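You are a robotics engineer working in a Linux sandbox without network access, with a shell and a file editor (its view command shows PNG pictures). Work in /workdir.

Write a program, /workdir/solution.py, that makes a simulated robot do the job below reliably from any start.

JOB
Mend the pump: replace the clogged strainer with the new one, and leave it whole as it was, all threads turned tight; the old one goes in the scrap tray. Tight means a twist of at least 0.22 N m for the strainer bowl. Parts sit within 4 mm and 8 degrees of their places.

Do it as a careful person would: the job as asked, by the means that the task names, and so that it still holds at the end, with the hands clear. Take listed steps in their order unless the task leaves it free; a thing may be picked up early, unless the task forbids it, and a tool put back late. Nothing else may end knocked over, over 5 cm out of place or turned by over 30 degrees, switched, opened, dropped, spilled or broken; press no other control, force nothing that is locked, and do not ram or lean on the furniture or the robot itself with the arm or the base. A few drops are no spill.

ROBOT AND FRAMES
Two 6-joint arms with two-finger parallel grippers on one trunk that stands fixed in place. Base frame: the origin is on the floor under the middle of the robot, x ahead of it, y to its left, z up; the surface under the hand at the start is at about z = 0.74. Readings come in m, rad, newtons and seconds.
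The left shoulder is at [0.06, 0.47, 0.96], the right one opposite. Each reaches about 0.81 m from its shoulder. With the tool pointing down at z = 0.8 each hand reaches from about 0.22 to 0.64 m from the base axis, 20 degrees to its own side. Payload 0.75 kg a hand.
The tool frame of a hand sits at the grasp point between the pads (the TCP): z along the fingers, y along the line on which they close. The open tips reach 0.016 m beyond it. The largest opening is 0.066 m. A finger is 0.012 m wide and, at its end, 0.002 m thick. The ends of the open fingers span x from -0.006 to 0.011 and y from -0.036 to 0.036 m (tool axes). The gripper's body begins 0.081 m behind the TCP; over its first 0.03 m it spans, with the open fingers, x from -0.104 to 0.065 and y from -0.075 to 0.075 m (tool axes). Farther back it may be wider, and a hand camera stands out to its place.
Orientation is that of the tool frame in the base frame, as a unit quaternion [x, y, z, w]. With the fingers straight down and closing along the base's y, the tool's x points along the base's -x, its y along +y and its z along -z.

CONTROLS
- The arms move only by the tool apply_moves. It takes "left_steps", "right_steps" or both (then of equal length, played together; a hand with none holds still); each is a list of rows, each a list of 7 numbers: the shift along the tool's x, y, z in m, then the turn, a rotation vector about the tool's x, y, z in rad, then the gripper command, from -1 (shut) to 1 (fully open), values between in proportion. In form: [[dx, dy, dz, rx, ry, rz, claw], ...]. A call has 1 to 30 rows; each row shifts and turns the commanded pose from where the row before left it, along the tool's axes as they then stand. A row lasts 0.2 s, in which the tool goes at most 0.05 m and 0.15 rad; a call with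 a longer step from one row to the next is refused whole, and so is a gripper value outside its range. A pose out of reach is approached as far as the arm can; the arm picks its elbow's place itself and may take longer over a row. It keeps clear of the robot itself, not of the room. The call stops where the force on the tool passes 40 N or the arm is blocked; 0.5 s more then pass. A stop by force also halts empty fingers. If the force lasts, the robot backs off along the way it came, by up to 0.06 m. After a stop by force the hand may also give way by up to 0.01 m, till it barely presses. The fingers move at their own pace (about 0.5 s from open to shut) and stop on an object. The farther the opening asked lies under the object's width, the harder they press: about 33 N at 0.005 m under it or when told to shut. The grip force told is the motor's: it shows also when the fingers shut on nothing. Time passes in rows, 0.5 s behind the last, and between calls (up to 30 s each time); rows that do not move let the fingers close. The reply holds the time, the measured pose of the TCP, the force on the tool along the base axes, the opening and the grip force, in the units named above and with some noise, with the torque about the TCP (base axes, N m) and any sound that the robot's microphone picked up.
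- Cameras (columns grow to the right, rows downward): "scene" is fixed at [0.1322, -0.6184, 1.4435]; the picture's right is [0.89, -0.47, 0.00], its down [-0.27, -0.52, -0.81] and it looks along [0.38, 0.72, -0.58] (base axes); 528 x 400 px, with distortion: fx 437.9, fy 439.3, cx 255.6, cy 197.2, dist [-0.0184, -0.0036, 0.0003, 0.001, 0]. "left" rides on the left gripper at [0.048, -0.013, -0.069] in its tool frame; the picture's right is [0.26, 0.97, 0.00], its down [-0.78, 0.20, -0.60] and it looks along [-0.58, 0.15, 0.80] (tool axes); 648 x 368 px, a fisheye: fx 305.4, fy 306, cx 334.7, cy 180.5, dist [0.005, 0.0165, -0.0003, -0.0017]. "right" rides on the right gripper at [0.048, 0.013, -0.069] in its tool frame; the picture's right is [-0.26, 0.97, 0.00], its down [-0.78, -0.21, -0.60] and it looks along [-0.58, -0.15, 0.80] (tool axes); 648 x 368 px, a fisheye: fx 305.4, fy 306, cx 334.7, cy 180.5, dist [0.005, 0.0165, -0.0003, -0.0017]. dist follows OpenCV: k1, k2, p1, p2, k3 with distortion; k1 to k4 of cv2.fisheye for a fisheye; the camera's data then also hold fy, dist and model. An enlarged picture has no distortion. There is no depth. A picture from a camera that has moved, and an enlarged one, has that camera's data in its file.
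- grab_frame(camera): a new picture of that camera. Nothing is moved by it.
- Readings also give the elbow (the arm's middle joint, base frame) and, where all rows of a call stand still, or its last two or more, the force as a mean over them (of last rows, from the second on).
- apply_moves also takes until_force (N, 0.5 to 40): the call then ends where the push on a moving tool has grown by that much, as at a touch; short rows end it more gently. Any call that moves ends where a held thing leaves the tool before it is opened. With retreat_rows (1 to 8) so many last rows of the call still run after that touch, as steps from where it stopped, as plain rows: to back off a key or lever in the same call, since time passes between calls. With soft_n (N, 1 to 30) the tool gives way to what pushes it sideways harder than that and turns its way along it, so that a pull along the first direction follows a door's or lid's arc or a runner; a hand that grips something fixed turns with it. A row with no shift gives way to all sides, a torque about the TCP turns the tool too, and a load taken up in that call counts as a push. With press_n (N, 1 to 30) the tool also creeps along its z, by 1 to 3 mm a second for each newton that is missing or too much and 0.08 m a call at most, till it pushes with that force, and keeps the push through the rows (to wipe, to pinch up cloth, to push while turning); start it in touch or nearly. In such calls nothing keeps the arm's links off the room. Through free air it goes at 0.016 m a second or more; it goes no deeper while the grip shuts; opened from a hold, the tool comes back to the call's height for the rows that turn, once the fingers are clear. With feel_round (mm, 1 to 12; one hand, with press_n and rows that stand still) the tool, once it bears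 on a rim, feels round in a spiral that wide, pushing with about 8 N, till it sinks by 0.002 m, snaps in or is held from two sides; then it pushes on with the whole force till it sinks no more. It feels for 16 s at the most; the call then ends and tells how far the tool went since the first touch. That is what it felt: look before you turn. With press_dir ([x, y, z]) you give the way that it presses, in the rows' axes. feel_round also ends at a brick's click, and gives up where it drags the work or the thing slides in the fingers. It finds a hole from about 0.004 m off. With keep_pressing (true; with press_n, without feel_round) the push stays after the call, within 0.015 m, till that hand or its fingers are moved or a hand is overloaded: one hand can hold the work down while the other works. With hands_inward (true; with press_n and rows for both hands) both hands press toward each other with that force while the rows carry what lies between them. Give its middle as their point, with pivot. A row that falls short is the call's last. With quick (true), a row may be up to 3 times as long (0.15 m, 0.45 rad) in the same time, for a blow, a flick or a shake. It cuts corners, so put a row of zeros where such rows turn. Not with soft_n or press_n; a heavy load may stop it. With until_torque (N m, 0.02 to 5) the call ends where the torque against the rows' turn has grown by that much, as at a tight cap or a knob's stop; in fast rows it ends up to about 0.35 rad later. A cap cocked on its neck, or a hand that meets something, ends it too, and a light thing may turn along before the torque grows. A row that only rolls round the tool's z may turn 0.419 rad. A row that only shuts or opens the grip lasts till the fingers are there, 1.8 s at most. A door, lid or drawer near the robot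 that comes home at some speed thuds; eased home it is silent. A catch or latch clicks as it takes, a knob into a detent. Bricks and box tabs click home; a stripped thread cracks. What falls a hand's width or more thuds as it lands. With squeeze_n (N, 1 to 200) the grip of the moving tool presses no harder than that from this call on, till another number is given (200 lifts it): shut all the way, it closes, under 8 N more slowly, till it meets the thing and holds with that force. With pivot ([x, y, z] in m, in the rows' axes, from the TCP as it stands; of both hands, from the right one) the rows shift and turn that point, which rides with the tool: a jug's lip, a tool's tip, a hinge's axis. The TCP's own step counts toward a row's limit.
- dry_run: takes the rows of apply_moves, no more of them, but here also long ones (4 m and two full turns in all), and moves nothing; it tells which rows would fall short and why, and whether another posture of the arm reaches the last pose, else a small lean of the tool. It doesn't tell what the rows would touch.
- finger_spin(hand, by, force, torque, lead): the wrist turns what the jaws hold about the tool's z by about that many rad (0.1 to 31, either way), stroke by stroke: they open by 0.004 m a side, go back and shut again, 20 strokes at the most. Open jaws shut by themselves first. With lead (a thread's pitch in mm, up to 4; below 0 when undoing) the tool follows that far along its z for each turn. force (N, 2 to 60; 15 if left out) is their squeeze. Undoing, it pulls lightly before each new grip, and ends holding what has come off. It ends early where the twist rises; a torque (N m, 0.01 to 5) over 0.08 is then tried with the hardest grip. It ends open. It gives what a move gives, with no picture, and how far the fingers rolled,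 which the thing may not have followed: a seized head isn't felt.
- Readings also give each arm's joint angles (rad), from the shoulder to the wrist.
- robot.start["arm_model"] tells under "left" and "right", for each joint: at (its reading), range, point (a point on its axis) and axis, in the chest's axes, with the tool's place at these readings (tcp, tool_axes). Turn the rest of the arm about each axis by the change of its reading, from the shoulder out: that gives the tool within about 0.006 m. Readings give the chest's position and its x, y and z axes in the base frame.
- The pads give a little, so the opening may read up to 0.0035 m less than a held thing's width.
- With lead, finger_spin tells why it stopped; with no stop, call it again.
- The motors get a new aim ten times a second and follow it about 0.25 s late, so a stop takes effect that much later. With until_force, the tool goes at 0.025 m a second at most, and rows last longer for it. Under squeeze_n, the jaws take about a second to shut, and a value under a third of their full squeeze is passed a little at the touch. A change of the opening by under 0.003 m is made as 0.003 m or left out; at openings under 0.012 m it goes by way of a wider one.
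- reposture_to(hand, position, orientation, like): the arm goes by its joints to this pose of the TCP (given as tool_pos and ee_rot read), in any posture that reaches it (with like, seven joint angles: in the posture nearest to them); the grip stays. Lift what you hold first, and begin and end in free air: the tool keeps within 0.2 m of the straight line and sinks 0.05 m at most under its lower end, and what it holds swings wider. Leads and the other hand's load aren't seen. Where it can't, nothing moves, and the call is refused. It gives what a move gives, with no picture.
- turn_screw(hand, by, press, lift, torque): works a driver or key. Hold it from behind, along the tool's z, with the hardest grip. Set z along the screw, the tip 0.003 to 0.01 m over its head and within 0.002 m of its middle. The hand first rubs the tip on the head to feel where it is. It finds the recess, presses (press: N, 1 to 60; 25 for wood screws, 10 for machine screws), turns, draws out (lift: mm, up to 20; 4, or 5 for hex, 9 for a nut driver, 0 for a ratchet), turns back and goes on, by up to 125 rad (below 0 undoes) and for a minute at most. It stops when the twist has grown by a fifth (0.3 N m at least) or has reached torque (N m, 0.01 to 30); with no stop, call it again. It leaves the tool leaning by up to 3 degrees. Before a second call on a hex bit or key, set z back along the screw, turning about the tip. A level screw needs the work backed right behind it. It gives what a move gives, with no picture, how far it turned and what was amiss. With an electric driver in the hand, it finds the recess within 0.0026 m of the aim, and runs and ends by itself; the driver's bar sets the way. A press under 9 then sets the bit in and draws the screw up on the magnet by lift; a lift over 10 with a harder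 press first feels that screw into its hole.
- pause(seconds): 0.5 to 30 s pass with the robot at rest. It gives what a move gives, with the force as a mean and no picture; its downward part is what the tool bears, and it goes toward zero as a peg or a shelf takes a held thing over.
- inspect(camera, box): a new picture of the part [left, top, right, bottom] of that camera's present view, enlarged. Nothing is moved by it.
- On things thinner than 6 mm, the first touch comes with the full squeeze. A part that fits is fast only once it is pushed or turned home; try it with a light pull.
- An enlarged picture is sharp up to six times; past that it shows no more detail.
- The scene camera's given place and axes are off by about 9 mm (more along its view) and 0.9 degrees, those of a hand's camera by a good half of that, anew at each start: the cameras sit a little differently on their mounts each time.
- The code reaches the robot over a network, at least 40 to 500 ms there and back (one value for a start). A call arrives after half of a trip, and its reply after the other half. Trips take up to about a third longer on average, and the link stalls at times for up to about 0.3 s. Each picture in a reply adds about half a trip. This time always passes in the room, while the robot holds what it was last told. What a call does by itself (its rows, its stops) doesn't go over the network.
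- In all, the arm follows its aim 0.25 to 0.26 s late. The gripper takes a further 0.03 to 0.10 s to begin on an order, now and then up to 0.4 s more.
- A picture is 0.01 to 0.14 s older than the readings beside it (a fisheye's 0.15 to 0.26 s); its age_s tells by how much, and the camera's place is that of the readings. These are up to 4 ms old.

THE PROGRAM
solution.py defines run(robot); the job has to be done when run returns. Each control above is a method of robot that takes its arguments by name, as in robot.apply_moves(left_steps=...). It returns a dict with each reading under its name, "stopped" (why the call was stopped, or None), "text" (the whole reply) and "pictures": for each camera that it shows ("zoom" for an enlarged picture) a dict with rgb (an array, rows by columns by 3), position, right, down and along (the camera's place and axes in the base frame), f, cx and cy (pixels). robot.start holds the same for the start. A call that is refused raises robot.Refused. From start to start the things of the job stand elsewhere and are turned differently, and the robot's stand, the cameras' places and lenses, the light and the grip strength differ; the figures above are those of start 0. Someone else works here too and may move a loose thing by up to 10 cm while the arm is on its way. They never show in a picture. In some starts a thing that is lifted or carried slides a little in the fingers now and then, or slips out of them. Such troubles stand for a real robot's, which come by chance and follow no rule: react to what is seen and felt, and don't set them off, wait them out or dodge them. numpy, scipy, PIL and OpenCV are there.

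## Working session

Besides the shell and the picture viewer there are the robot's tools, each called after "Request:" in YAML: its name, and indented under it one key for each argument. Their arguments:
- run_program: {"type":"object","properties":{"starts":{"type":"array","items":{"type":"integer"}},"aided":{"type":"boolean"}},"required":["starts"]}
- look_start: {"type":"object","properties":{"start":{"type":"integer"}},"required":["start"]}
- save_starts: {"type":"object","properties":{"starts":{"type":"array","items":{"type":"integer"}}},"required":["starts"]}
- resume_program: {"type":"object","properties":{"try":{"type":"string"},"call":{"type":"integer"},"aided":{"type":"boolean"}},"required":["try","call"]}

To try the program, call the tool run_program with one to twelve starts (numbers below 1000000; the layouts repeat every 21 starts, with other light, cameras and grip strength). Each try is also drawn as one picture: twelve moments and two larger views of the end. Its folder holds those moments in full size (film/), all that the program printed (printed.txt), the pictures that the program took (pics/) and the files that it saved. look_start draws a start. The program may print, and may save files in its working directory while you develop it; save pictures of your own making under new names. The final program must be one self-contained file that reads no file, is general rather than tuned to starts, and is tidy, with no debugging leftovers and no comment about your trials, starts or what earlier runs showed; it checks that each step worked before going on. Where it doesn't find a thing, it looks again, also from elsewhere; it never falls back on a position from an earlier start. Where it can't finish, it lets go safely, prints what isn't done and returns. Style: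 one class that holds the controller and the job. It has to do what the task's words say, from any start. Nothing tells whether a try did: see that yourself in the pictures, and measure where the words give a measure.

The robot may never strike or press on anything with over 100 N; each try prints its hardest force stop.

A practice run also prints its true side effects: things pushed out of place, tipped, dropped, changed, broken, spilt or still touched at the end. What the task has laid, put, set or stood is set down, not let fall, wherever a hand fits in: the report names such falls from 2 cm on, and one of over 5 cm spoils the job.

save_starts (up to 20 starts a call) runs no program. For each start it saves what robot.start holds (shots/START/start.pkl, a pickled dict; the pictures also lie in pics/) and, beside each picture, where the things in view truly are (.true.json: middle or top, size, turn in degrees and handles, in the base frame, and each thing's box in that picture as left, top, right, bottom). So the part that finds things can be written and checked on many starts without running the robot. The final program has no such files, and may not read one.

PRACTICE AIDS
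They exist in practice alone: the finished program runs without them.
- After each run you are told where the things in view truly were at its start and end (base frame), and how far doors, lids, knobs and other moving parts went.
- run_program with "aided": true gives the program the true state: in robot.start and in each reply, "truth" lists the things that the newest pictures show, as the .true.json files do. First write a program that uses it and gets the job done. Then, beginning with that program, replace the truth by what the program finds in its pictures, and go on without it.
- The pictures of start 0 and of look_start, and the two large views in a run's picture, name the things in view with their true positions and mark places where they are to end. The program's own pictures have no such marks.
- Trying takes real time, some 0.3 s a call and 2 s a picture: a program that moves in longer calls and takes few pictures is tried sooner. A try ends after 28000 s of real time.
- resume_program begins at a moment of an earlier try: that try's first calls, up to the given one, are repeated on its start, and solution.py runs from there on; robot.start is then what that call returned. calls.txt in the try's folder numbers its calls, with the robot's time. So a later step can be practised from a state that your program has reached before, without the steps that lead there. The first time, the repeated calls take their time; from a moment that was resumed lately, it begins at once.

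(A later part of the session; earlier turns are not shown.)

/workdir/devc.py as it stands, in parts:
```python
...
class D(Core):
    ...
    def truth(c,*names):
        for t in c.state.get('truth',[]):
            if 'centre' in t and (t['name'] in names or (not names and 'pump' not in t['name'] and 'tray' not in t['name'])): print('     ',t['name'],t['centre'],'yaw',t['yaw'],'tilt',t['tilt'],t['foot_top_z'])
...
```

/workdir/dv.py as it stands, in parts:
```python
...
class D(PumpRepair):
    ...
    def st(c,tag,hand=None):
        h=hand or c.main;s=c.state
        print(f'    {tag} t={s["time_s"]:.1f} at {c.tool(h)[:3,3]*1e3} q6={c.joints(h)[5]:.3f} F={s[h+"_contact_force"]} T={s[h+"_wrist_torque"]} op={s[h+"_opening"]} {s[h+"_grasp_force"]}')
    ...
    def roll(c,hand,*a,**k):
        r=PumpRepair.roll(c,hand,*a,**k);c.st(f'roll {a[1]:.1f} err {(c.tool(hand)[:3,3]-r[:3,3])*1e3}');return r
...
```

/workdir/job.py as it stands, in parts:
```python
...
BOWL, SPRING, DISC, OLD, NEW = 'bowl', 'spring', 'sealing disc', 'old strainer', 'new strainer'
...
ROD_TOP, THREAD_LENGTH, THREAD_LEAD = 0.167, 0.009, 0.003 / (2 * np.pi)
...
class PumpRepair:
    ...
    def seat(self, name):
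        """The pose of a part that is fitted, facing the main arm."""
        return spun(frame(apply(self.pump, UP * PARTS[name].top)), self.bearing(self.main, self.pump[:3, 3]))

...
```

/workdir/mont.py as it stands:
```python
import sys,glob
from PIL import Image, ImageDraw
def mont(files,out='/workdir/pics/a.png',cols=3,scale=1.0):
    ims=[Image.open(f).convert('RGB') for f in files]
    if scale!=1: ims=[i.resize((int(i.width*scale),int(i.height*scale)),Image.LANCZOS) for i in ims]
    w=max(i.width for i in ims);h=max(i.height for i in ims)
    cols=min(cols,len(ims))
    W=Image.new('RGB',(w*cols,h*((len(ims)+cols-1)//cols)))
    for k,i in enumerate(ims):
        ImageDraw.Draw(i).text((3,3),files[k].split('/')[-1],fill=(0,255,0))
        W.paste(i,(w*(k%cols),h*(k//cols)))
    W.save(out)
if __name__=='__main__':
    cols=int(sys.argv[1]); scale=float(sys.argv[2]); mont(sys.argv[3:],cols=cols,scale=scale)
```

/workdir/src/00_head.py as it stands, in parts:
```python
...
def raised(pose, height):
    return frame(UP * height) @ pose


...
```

```bash
cd /workdir && head -62 runs/022_start1/printed.txt | cut -c1-190; python3 mont.py 8 0.7 runs/022_start1/fit*.jpg
```

```text
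resume 754.0 754.3 locate sealing disc left
[258] t=754 refit sealing disc
[258] t=754 locate sealing disc left
    top sealing disc [306.21 230.53 752.  ] 0.85 n=1
[261] t=763 pick sealing disc left 0.0
    fit#0 sealing disc q=0.08 c=0.00 d=[14.34  6.29  2.04] [-0. -0.] at [318.82 221.26 754.04] tilt [-0.  0.] true[-36.18  30.26   2.04] tilt 0
Trying again: the sealing disc is not where it should be.
[266] t=775 refit sealing disc
[266] t=775 locate sealing disc left
    top sealing disc [353.21 190.53 752.  ] 0.82 n=1
[269] t=782 pick sealing disc left 0.6
    fit#1 sealing disc q=1.00 c=0.97 d=[-1.28  0.04  1.32] [-0.01 -0.  ] at [351.95 190.8  753.32] tilt [-0.01  0.  ] true[-3.05 -0.2   1.32] tilt 0
      move err [ 1.47 -4.55  2.18] F=[0.0, -2.3, -0.6]
      move err [ 1.14 -3.8   2.58] F=[-1.9, -3.9, 2.5]
[281] t=814 put [0.304, 0.52, 0.752] bench
    fit#2 sealing disc q=1.00 c=0.96 d=[-0.06 -0.69 -0.22] [-0.04  0.05] at [307.02 516.98 794.43] tilt [-0.05  0.49] true[-0.98 -1.02  0.43] tilt 0
      move err [ 3.66 -3.11 -4.7 ] F=[0.7, -0.9, -4.1]
    fit#3 sealing disc q=1.00 c=0.97 d=[-2.54  0.15  0.07] [ 0.01 -0.  ] at [304.3  517.47 752.07] tilt [-0.    0.01] true[-0.7  -1.53  0.07] tilt 0
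[294] t=849 locate sealing disc left
    top sealing disc [304.3  517.47 752.  ] 0.84 n=1
[299] t=867 pick sealing disc left 0.0
    fit#4 sealing disc q=1.00 c=0.97 d=[ 0.53 -0.13 -0.15] [-0.  0.] at [304.83 517.62 751.85] tilt [-0.  0.] true[-0.17 -1.38 -0.15] tilt 0
      move err [ 6.52 -0.94 -1.  ] F=[-3.5, -2.2, -0.9]
      move err [ 6.11 -0.57 -1.54] F=[2.7, -0.4, 2.0]
      move err [ 6.55 -0.89 -1.86] F=[2.6, 0.7, -0.3]
      move err [ 6.44 -1.08 -2.22] F=[0.7, 0.9, 0.1]
      move err [ 6.85 -0.96 -2.92] F=[3.4, 0.6, 1.1]
      move err [ 5.22 -1.31 -4.04] F=[1.6, -0.7, -4.5]
[310] t=892 slide_on sealing disc
    fit#5 sealing disc q=0.92 c=0.75 d=[ 1.79 -2.85 -0.39] [-0.69  0.04] at [418.3  196.03 945.17] tilt [-0.42  1.09] true[-1.7  -0.97  0.17] tilt 1
      move err [-0.03 -1.32  1.06] F=[0.0, 0.2, -1.1]
      move err [1.09 0.63 0.1 ] F=[-6.6, 5.3, -3.4]
      move err [ 0.85 -0.27  2.25] F=[-3.8, 2.6, -0.9]
    fit#6 sealing disc q=0.86 c=0.61 d=[-0.16 -0.28  0.36] [1.17 0.03] at [418.58 198.49 892.5 ] tilt [ 1.28 -0.21] true[-1.42 -1.51  0.5 ] tilt 2
    fit#7 sealing disc q=0.83 c=0.91 d=[0.46 0.14 0.15] [-0. -0.] at [418.   198.6  892.38] tilt [-0.  0.] true[-2.   -1.4   1.38] tilt 0
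[325] t=928 refit spring
[325] t=928 locate spring left
    top spring [383.21 438.1  764.  ] 0.80 n=1
[329] t=940 pick spring left 0.0
    fit#8 spring q=0.75 c=0.44 d=[-1.05 -0.83 -0.25] [0. 0.] at [383.17 436.76 763.75] tilt [0. 0.] true[-1.83 -2.24 -0.25] tilt 0
      move err [ 3.54 -2.96 -1.31] F=[5.6, 0.1, 0.5]
      move err [ 3.62 -2.23 -1.46] F=[-1.0, 1.1, -1.4]
[340] t=966 slide_on spring
    fit#9 spring q=0.61 c=0.52 d=[ 3.79 -0.49 -1.86] [-0.34  0.01] at [421.19 195.57 954.26] tilt [-0.01  0.92] true[ 0.19 -0.43 -1.74] tilt 1
      move err [ 0.39 -0.41  0.6 ] F=[-2.2, 1.7, -1.9]
      move err [1.01 0.62 0.84] F=[-0.6, 0.7, -2.0]
    fit#10 spring q=0.76 c=0.51 d=[-1.05  0.   -0.25] [-1.34 -0.02] at [418.07 199.52 915.16] tilt [-1.04  1.39] true[-0.93  0.52 -1.84] tilt 1
    fit#11 spring q=0.86 c=0.67 d=[-0.75 -0.95 -1.23] [0. 0.] at [416.38 198.46 915.  ] tilt [ 0. -0.] true[-2.62 -0.54 -0.  ] tilt 0
[354] t=998 refit bowl
[354] t=998 locate bowl left
    top bowl [384.66 328.08 869.  ] 0.72 n=1
[357] t=1007 pick bowl left 0.0
    fit#12 bowl q=0.67 c=0.97 d=[-0.82 -0.84  2.69] [-0.   -0.01] at [383.53 327.76 871.69] tilt [-0. -0.] true[-2.47 -0.24  2.69] tilt 0
[366] t=1027 slide_on bowl
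    fit#13 bowl q=0.91 c=0.97 d=[-0.59 -0.48 -0.08] [-0.92 -0.23] at [ 418.83  200.57 1069.01] tilt [-0.65  0.89] true[-4.17  0.57  3.01] tilt 0
      move err [0.7  0.27 0.6 ] F=[-7.7, 5.4, -7.8]
      move err [ 0.48  0.43 -2.86] F=[4.0, -2.6, 0.8]
      move err [ 0.35  0.55 -2.24] F=[4.7, -2.8, 0.3]
      move err [ 0.9  -0.06 -1.  ] F=[9.0, -6.1, 2.4]
      move err [ 1.17 -0.22 -0.29] F=[6.5, -5.5, 0.8]
      move err [ 0.8   0.35 -0.98] F=[-5.8, 3.6, -4.5]
      move err [ 0.24 -0.28 -1.74] F=[5.2, -3.0, -0.5]
```

View /workdir/pics/a.png

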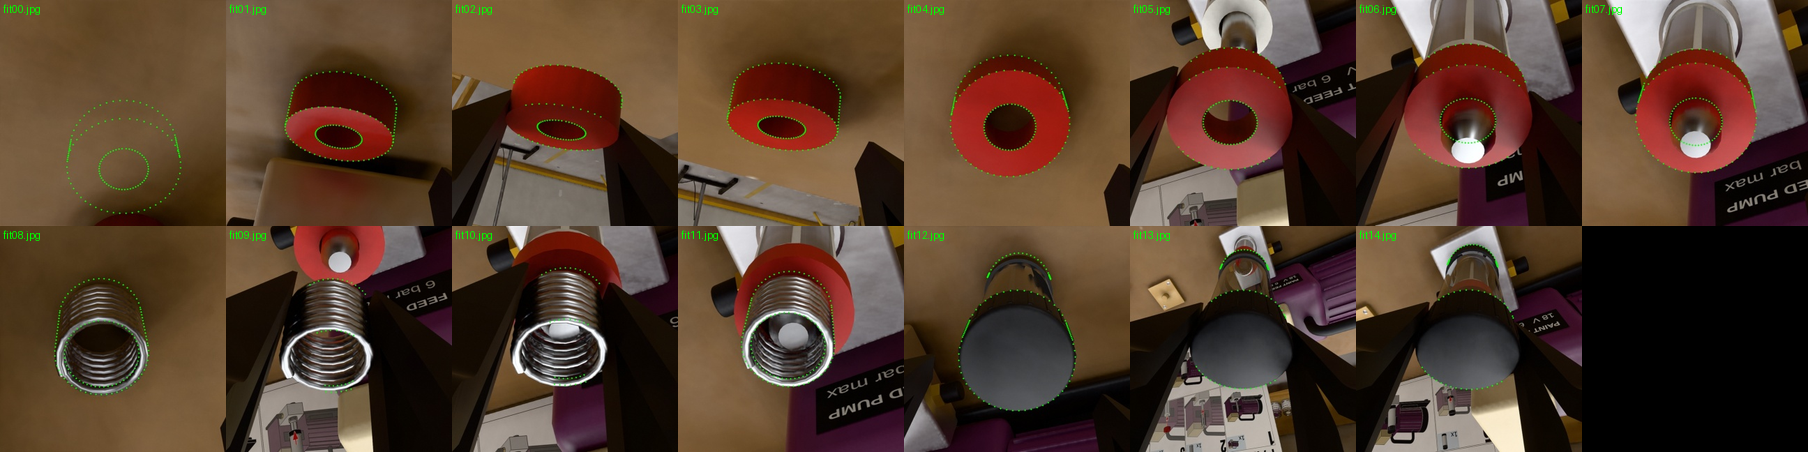

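```bash
cd /workdir && ls runs/022_start1/film runs/022_start1/pics | tr '\n' ' '; sed -n '/^38[0-9] /p' runs/022_start1/calls.txt; tail -25 runs/022_start1/calls.txt | head -12; python3 mont.py 3 0.9 $(ls runs/022_start1/pics/*zoom.png | tail -6)
```

```text
runs/022_start1/film: 00_0s.png 01_46s.png 02_89s.png 03_120s.png 04_180s.png 05_263s.png 06_378s.png 07_523s.png 08_722s.png 09_845s.png 10_990s.png 11_1128s.png  runs/022_start1/pics: 305_zoom.json 305_zoom.png 309_zoom.json 309_zoom.png 312_zoom.json 312_zoom.png 317_zoom.json 317_zoom.png 322_zoom.json 322_zoom.png 335_zoom.json 335_zoom.png 337_zoom.json 337_zoom.png 344_zoom.json 344_zoom.png 349_zoom.json 349_zoom.png 353_zoom.json 353_zoom.png 366_zoom.json 366_zoom.png 372_zoom.json 372_zoom.png 376_zoom.json 376_zoom.png 381_zoom.json 381_zoom.png 385_zoom.json 385_zoom.png 396_zoom.json 396_zoom.png 403_zoom.json 403_zoom.png 407_zoom.json 407_zoom.png 410_zoom.json 410_zoom.png 413_zoom.json 413_zoom.png 423_zoom.json 423_zoom.png 439_zoom.json 439_zoom.png 446_zoom.json 446_zoom.png 453_zoom.json 453_zoom.png 458_zoom.json 458_zoom.png 463_zoom.json 463_zoom.png 380 1063.0 s apply_moves
381 1065.9 s apply_moves
382 1068.8 s apply_moves
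383 1071.7 s apply_moves
384 1073.1 s pause
385 1073.4 s inspect
386 1079.2 s apply_moves
387 1080.7 s apply_moves
388 1083.0 s apply_moves
389 1089.9 s apply_moves
384 1073.1 s pause
385 1073.4 s inspect
386 1079.2 s apply_moves
387 1080.7 s apply_moves
388 1083.0 s apply_moves
389 1089.9 s apply_moves
390 1093.6 s apply_moves
391 1095.0 s pause
392 1095.3 s inspect
393 1096.8 s apply_moves
394 1099.3 s apply_moves
395 1106.3 s apply_moves
```

View /workdir/runs/022_start1/film.png

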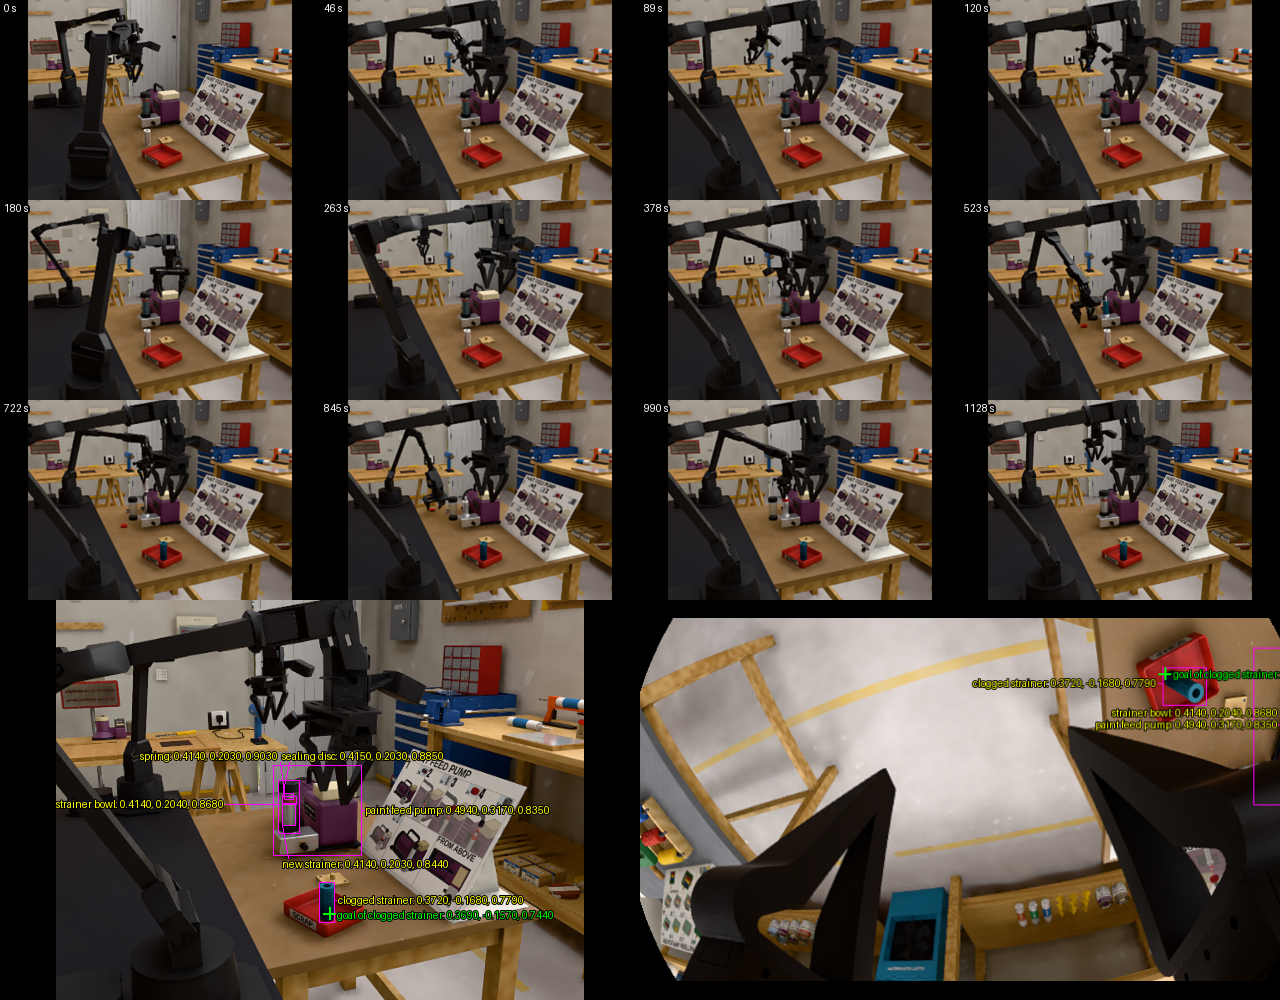

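View /workdir/pics/a.png

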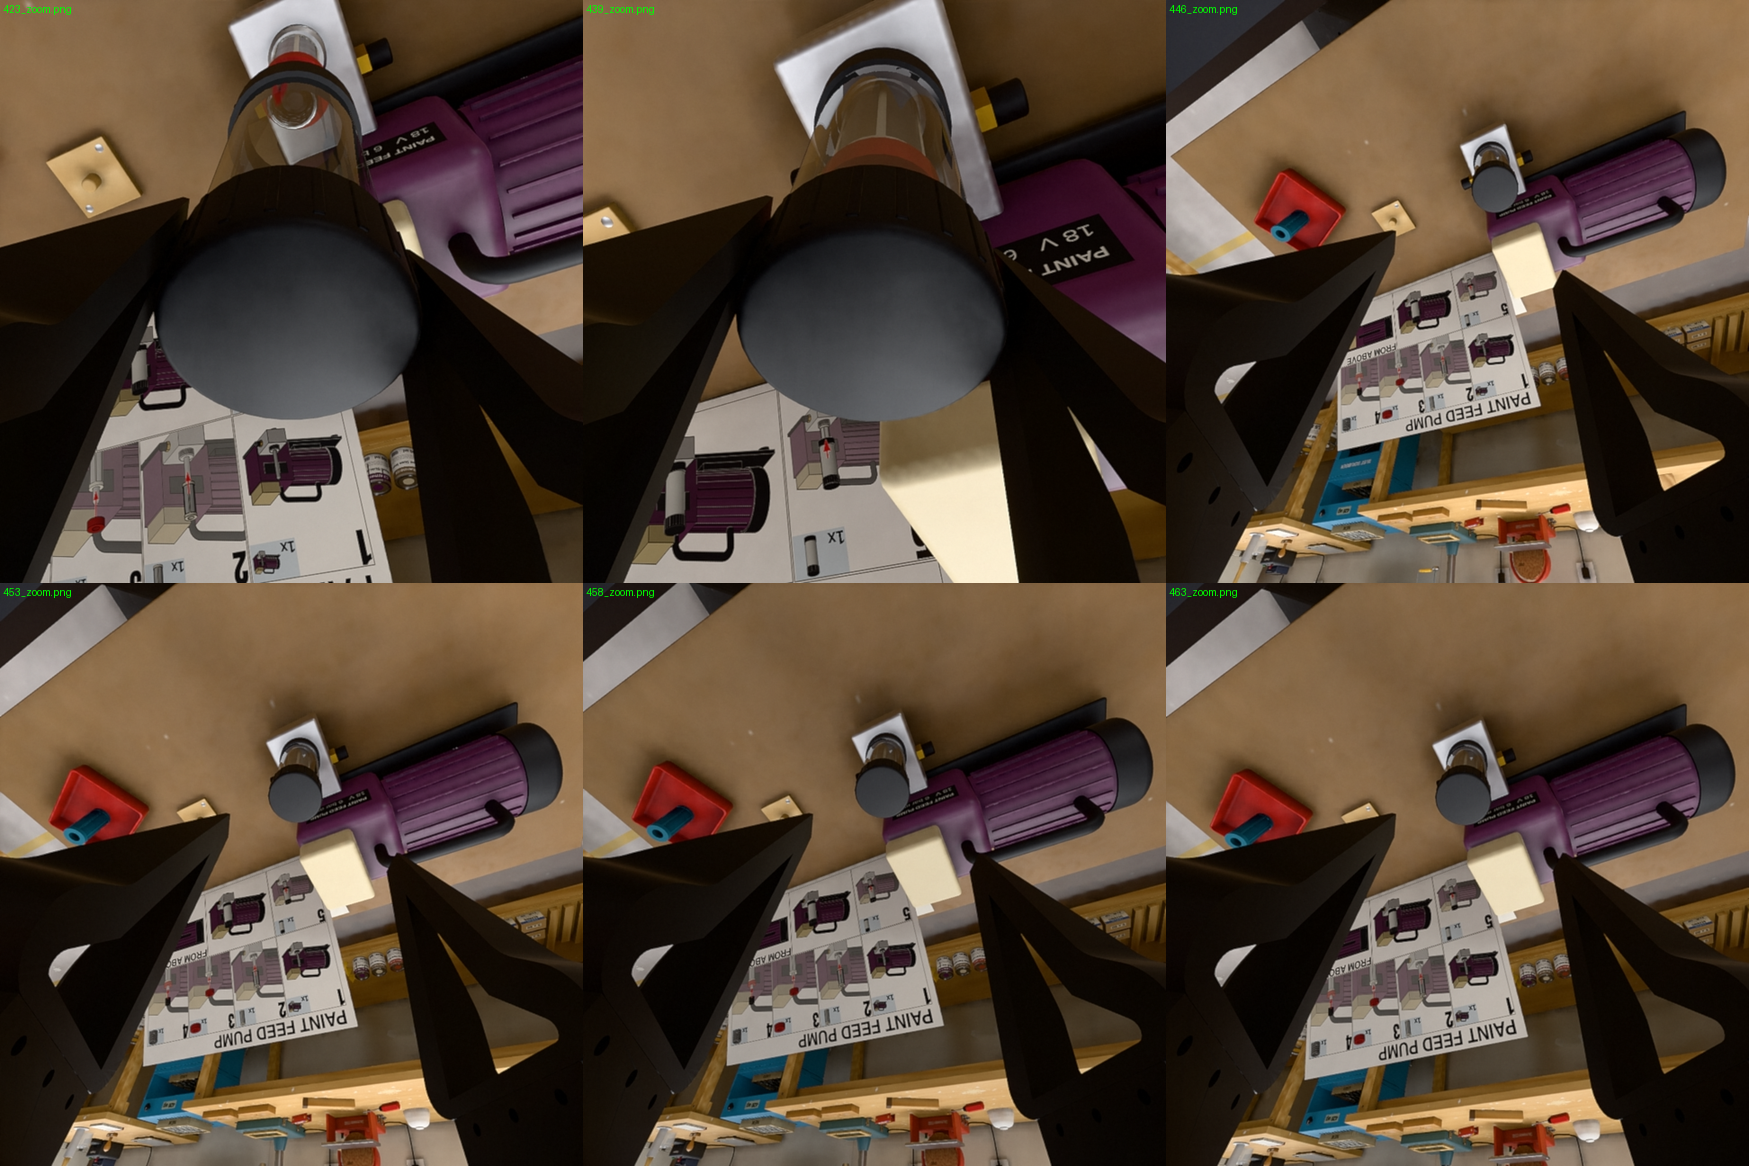

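```bash
cd /workdir && cat >> dv.py <<'E'
def scene(c,p,r=0.1,names=('strainer bowl','paint feed pump')):
    s=c.robot.start['pictures']['scene'];l=np.c_[s['right'],s['down'],s['along']].T@(np.array(p)-s['position'])
    u=l[:2]/l[2]*s['f']+[s['cx'],s['cy']];k=r/l[2]*s['f']
    c.robot.inspect(camera='scene',box=[int(x) for x in(max(0,u[0]-k),max(0,u[1]-k),u[0]+k,u[1]+k)])
    print('      ',[(n,t['centre'],t['yaw'],t['tilt']) for n in names for t in [c.robot.truth[n]]])
E
cat > solution.py <<'E'
import sys
sys.path.insert(0,'/workdir')
from dv import *
def run(robot):
    c=D(robot,'022_start1');h=c.main
    try:
        print(c.held.grip*1e3);c.st('start');scene(c,[.42,.2,.88])
        tool=raised(c.seat(BOWL), THREAD_LENGTH - 0.002) @ np.linalg.inv(c.held.grip)
        for k in range(10):
            tool=c.roll(h,tool,0.25);scene(c,[.42,.2,.88])
    except Exception: traceback.print_exc(file=sys.stdout)
E
```

```text
(no output)
```

Request:
resume_program:
  try: "022_start1"
  call: 385
  aided: true

```text
start 1: the program ran to its end; ended at 1096 s after 16 calls; force stops 0; side effects: fp bowl is still touched; picture: runs/023_start1/film.png
truly, at the start (base frame, m): new strainer middle [0.355, -0.013, 0.775], turned -108.0 degrees; sealing disc middle [0.42, 0.2, 0.885], turned -90.0 degrees; strainer bowl middle [0.42, 0.2, 0.86], turned -90.0 degrees; clogged strainer middle [0.42, 0.2, 0.844], turned -90.0 degrees; scrap top [0.369, -0.157, 0.744], turned -69.0 degrees; scrap tray middle [0.369, -0.157, 0.755], turned -69.0 degrees; paint feed pump middle [0.497, 0.315, 0.835], turned -90.0 degrees
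truly, at the end (base frame, m): new strainer middle [0.419, 0.199, 0.844], turned -85.0 degrees; sealing disc middle [0.42, 0.199, 0.885], turned -72.0 degrees; spring middle [0.419, 0.199, 0.903], turned -86.0 degrees; strainer bowl middle [0.42, 0.2, 0.869], turned -32.0 degrees; clogged strainer middle [0.372, -0.168, 0.779], turned 55.0 degrees; scrap top [0.369, -0.157, 0.744], turned -69.0 degrees; paint feed pump middle [0.497, 0.315, 0.835], turned -90.0 degrees; pump leaflet middle [0.689, -0.065, 0.873], turned -90.0 degrees; scrap tray middle [0.369, -0.157, 0.755], turned -69.0 degrees
 err [-1.06  0.63  3.99] t=1079.5 at [416.03 200.29 923.48] q6=0.409 F=[-2.7, 3.2, 4.3] T=[0.41, 0.24, -0.78] op=0.0502 27.4
       [('strainer bowl', [0.42, 0.2, 0.869], -32.0, 0), ('paint feed pump', [0.497, 0.315, 0.835], -90.0, 0)]
    roll 0.2 err [-4.01 -0.74  3.32] t=1082.1 at [412.87 198.78 922.81] q6=0.675 F=[-13.0, 8.3, -0.2] T=[-0.29, -0.34, -0.52] op=0.0502 27.1
       [('strainer bowl', [0.42, 0.2, 0.869], -32.0, 0), ('paint feed pump', [0.497, 0.315, 0.835], -90.0, 0)]
    roll 0.2 err [-3.11 -0.19  3.3 ] t=1084.7 at [413.61 199.14 922.8 ] q6=0.926 F=[-9.4, 5.7, -1.2] T=[0.01, 0.06, -0.6] op=0.0499 25.8
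       [('strainer bowl', [0.42, 0.2, 0.869], -32.0, 0), ('paint feed pump', [0.497, 0.315, 0.835], -90.0, 0)]
    roll 0.2 err [-3.42 -2.44  3.96] t=1087.4 at [413.19 196.67 923.46] q6=1.196 F=[-4.0, 0.6, 4.4] T=[0.15, -0.02, -0.5] op=0.0497 25.8
       [('strainer bowl', [0.42, 0.2, 0.869], -32.0, 0), ('paint feed pump', [0.497, 0.315, 0.835], -90.0, 0)]
    roll 0.2 err [-6.02 -7.25  3.89] t=1090.0 at [410.53 191.61 923.38] q6=1.446 F=[-6.7, -0.3, 2.5] T=[-0.2, -0.33, -0.66] op=0.0482 28.9
       [('strainer bowl', [0.42, 0.2, 0.869], -32.0, 0), ('paint feed pump', [0.497, 0.315, 0.835], -90.0, 0)]
    roll 0.2 err [ -7.38 -13.57   3.21] t=1093.1 at [409.18 185.03 922.7 ] q6=1.706 F=[-0.6, -12.0, 2.4] T=[0.54, 0.33, -0.55] op=0.0442 29.6
       [('strainer bowl', [0.42, 0.2, 0.869], -32.0, 0), ('paint feed pump', [0.497, 0.315, 0.835], -90.0, 0)]
Traceback (most recent call last):
  File "solution.py", line 10, in run
    tool=c.roll(h,tool,0.25);scene(c,[.42,.2,.88])
  File "/workdir/dv.py", line 70, in roll
    r=PumpRepair.roll(c,hand,*a,**k);c.st(f'roll {a[1]:.1f} err {(c.tool(hand)[:3,3]-r[:3,3])*1e3}');return r
  File "/workdir/job.py", line 248, in roll
    self.follow(hand, path, **options)
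    ~~~~~~~~~~~^^^^^^^^^^^^^^^^^^^^^^^
  File "/workdir/job.py", line 212, in follow
    return all(self.send(hand, commands[i:i + 30], **options) for i in range(0, len(commands), 30))
  File "/workdir/job.py", line 212, in <genexpr>
    return all(self.send(hand, commands[i:i + 30], **options) for i in range(0, len(commands), 30))
               ~~~~~~~~~^^^^^^^^^^^^^^^^^^^^^^^^^^^^^^^^^^^^^
  File "/workdir/job.py", line 200, in send
    self.check_grip()
    ~~~~~~~~~~~~~~~^^
  File "/workdir/job.py", line 790, in check_grip
    raise RuntimeError(f'the {held.name} slipped out of the fingers')
RuntimeError: the bowl slipped out of the fingers
```

```bash
cd /workdir && head -12 runs/023_start1/printed.txt | cut -c1-200; grep -n "roll\|Tz" runs/011_start4/printed.txt | head -30 | cut -c1-170
```

```text
resume 1073.1 1074.0 screw_in 
[[-999.84   10.25  -14.38   -0.78]
 [  10.54  999.73  -20.57   -1.07]
 [  14.17  -20.72 -999.69  -12.7 ]
 [   0.      0.      0.   1000.  ]]
    start t=1074.0 at [418.47 200.03 923.79] q6=-0.043 F=[-4.1, 4.7, 1.1] T=[-0.03, -0.08, -0.03] op=0.0509 30.0
       [('strainer bowl', [0.42, 0.2, 0.869], -32.0, 0), ('paint feed pump', [0.497, 0.315, 0.835], -90.0, 0)]
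    roll 0.2 err [-4.02  1.99  3.07] t=1076.9 at [413.31 201.74 922.57] q6=0.158 F=[-6.3, 5.1, 5.0] T=[0.32, 0.11, -0.69] op=0.0499 26.9
       [('strainer bowl', [0.42, 0.2, 0.869], -32.0, 0), ('paint feed pump', [0.497, 0.315, 0.835], -90.0, 0)]
    roll 0.2 err [-1.06  0.63  3.99] t=1079.5 at [416.03 200.29 923.48] q6=0.409 F=[-2.7, 3.2, 4.3] T=[0.41, 0.24, -0.78] op=0.0502 27.4
       [('strainer bowl', [0.42, 0.2, 0.869], -32.0, 0), ('paint feed pump', [0.497, 0.315, 0.835], -90.0, 0)]
    roll 0.2 err [-4.01 -0.74  3.32] t=1082.1 at [412.87 198.78 922.81] q6=0.675 F=[-13.0, 8.3, -0.2] T=[-0.29, -0.34, -0.52] op=0.0502 27.1
1:settle 4 17.7 [0.37 0.3  1.07] [-0.11 -0.22  0.15] roll 2 Fz -3.0 Tz 0.01 op 0.066 0.1  
2:settle 1 20.4 [-0.3   0.55 -0.44] [ 0.01  0.02 -0.3 ] roll -6 Fz -2.4 Tz -0.02 op 0.066 0.0  
3:grip 22.6 [-0.81 -0.55 -0.05] [-0.22  0.04 -0.3 ] roll -5 Fz 0.4 Tz -0.01 op 0.0501 33.0  
4:turn 32.8 [-0.2  -0.25  0.27] [0.06 0.15 0.  ] roll 0 Fz -7.6 Tz -0.06 op 0.0501 32.4  
6:back 4 49.3 [-0.09  0.15  1.28] [0.13 0.12 0.06] roll 1 Fz -4.1 Tz 0.04 op 0.066 0.1  
7:grip 51.1 [-0.7  -0.54  1.47] [0.02 0.13 0.06] roll 2 Fz 0.0 Tz 0.01 op 0.051 33.3  
8:turn 61.4 [0.01 0.06 1.58] [ 0.06  0.15 -0.07] roll -2 Fz -6.5 Tz 0.02 op 0.051 32.9  
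10:back False 79.7 [ 0.81  1.36 -1.92] [0.14 0.24 0.06] roll -3 Fz -3.6 Tz -0.02 op 0.066 0.0  
11:grip 81.5 [-0.11 -0.75 -1.53] [-0.1   0.14 -0.17] roll -3 Fz 0.1 Tz -0.01 op 0.0498 33.3  
12:turn 91.8 [ 0.   -0.64 -1.01] [ 0.06  0.15 -0.14] roll -2 Fz -9.7 Tz -0.08 op 0.0498 33.1  
14:pull 94.0 [-0.27  0.06 -6.7 ] [0.54 0.34 0.04] roll 2 Fz -14.0 Tz 0.02 op 0.0498 32.9  
20:back 3 110.6 [-0.19  0.07  0.88] [ 0.15  0.35 -0.03] roll -2 Fz -4.3 Tz 0.05 op 0.0657 0.1  
21:grip 112.4 [-0.39 -0.33  0.98] [ 0.03  0.24 -0.03] roll -1 Fz 0.7 Tz 0.0 op 0.0513 33.1  
22:turn 122.6 [-0.09 -0.33  3.19] [-0.1   0.13  0.04] roll 0 Fz 1.4 Tz 0.03 op 0.0513 33.1  
24:pull 124.5 [-0.27  0.08  0.3 ] [0.14 0.23 0.07] roll 1 Fz 0.5 Tz 0.0 op 0.0513 33.5  
35:lift 127.5 [-0.83  0.71 -0.3 ] [0.45 0.57 0.17] roll 2 Fz -2.7 Tz 0.01 op 0.0513 33.6  
41:lift 130.8 [ 1.07 -0.61  1.41] [-0.07 -0.04  0.15] roll 2 Fz -0.2 Tz -0.04 op 0.0513 33.2  
47:lift 133.9 [ 0.04 -0.14 -2.9 ] [ 0.45  0.58 -0.18] roll -3 Fz -6.5 Tz 0.01 op 0.0513 32.4  
53:lift 137.1 [ 1.64 -1.06  1.4 ] [-0.04  0.08  0.34] roll 5 Fz 6.8 Tz 0.01 op 0.0513 33.3  
59:lift 139.8 [ 0.15 -0.55  6.92] [-0.28 -0.31  0.15] roll 3 Fz -9.1 Tz -0.01 op 0.0513 32.8  
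```

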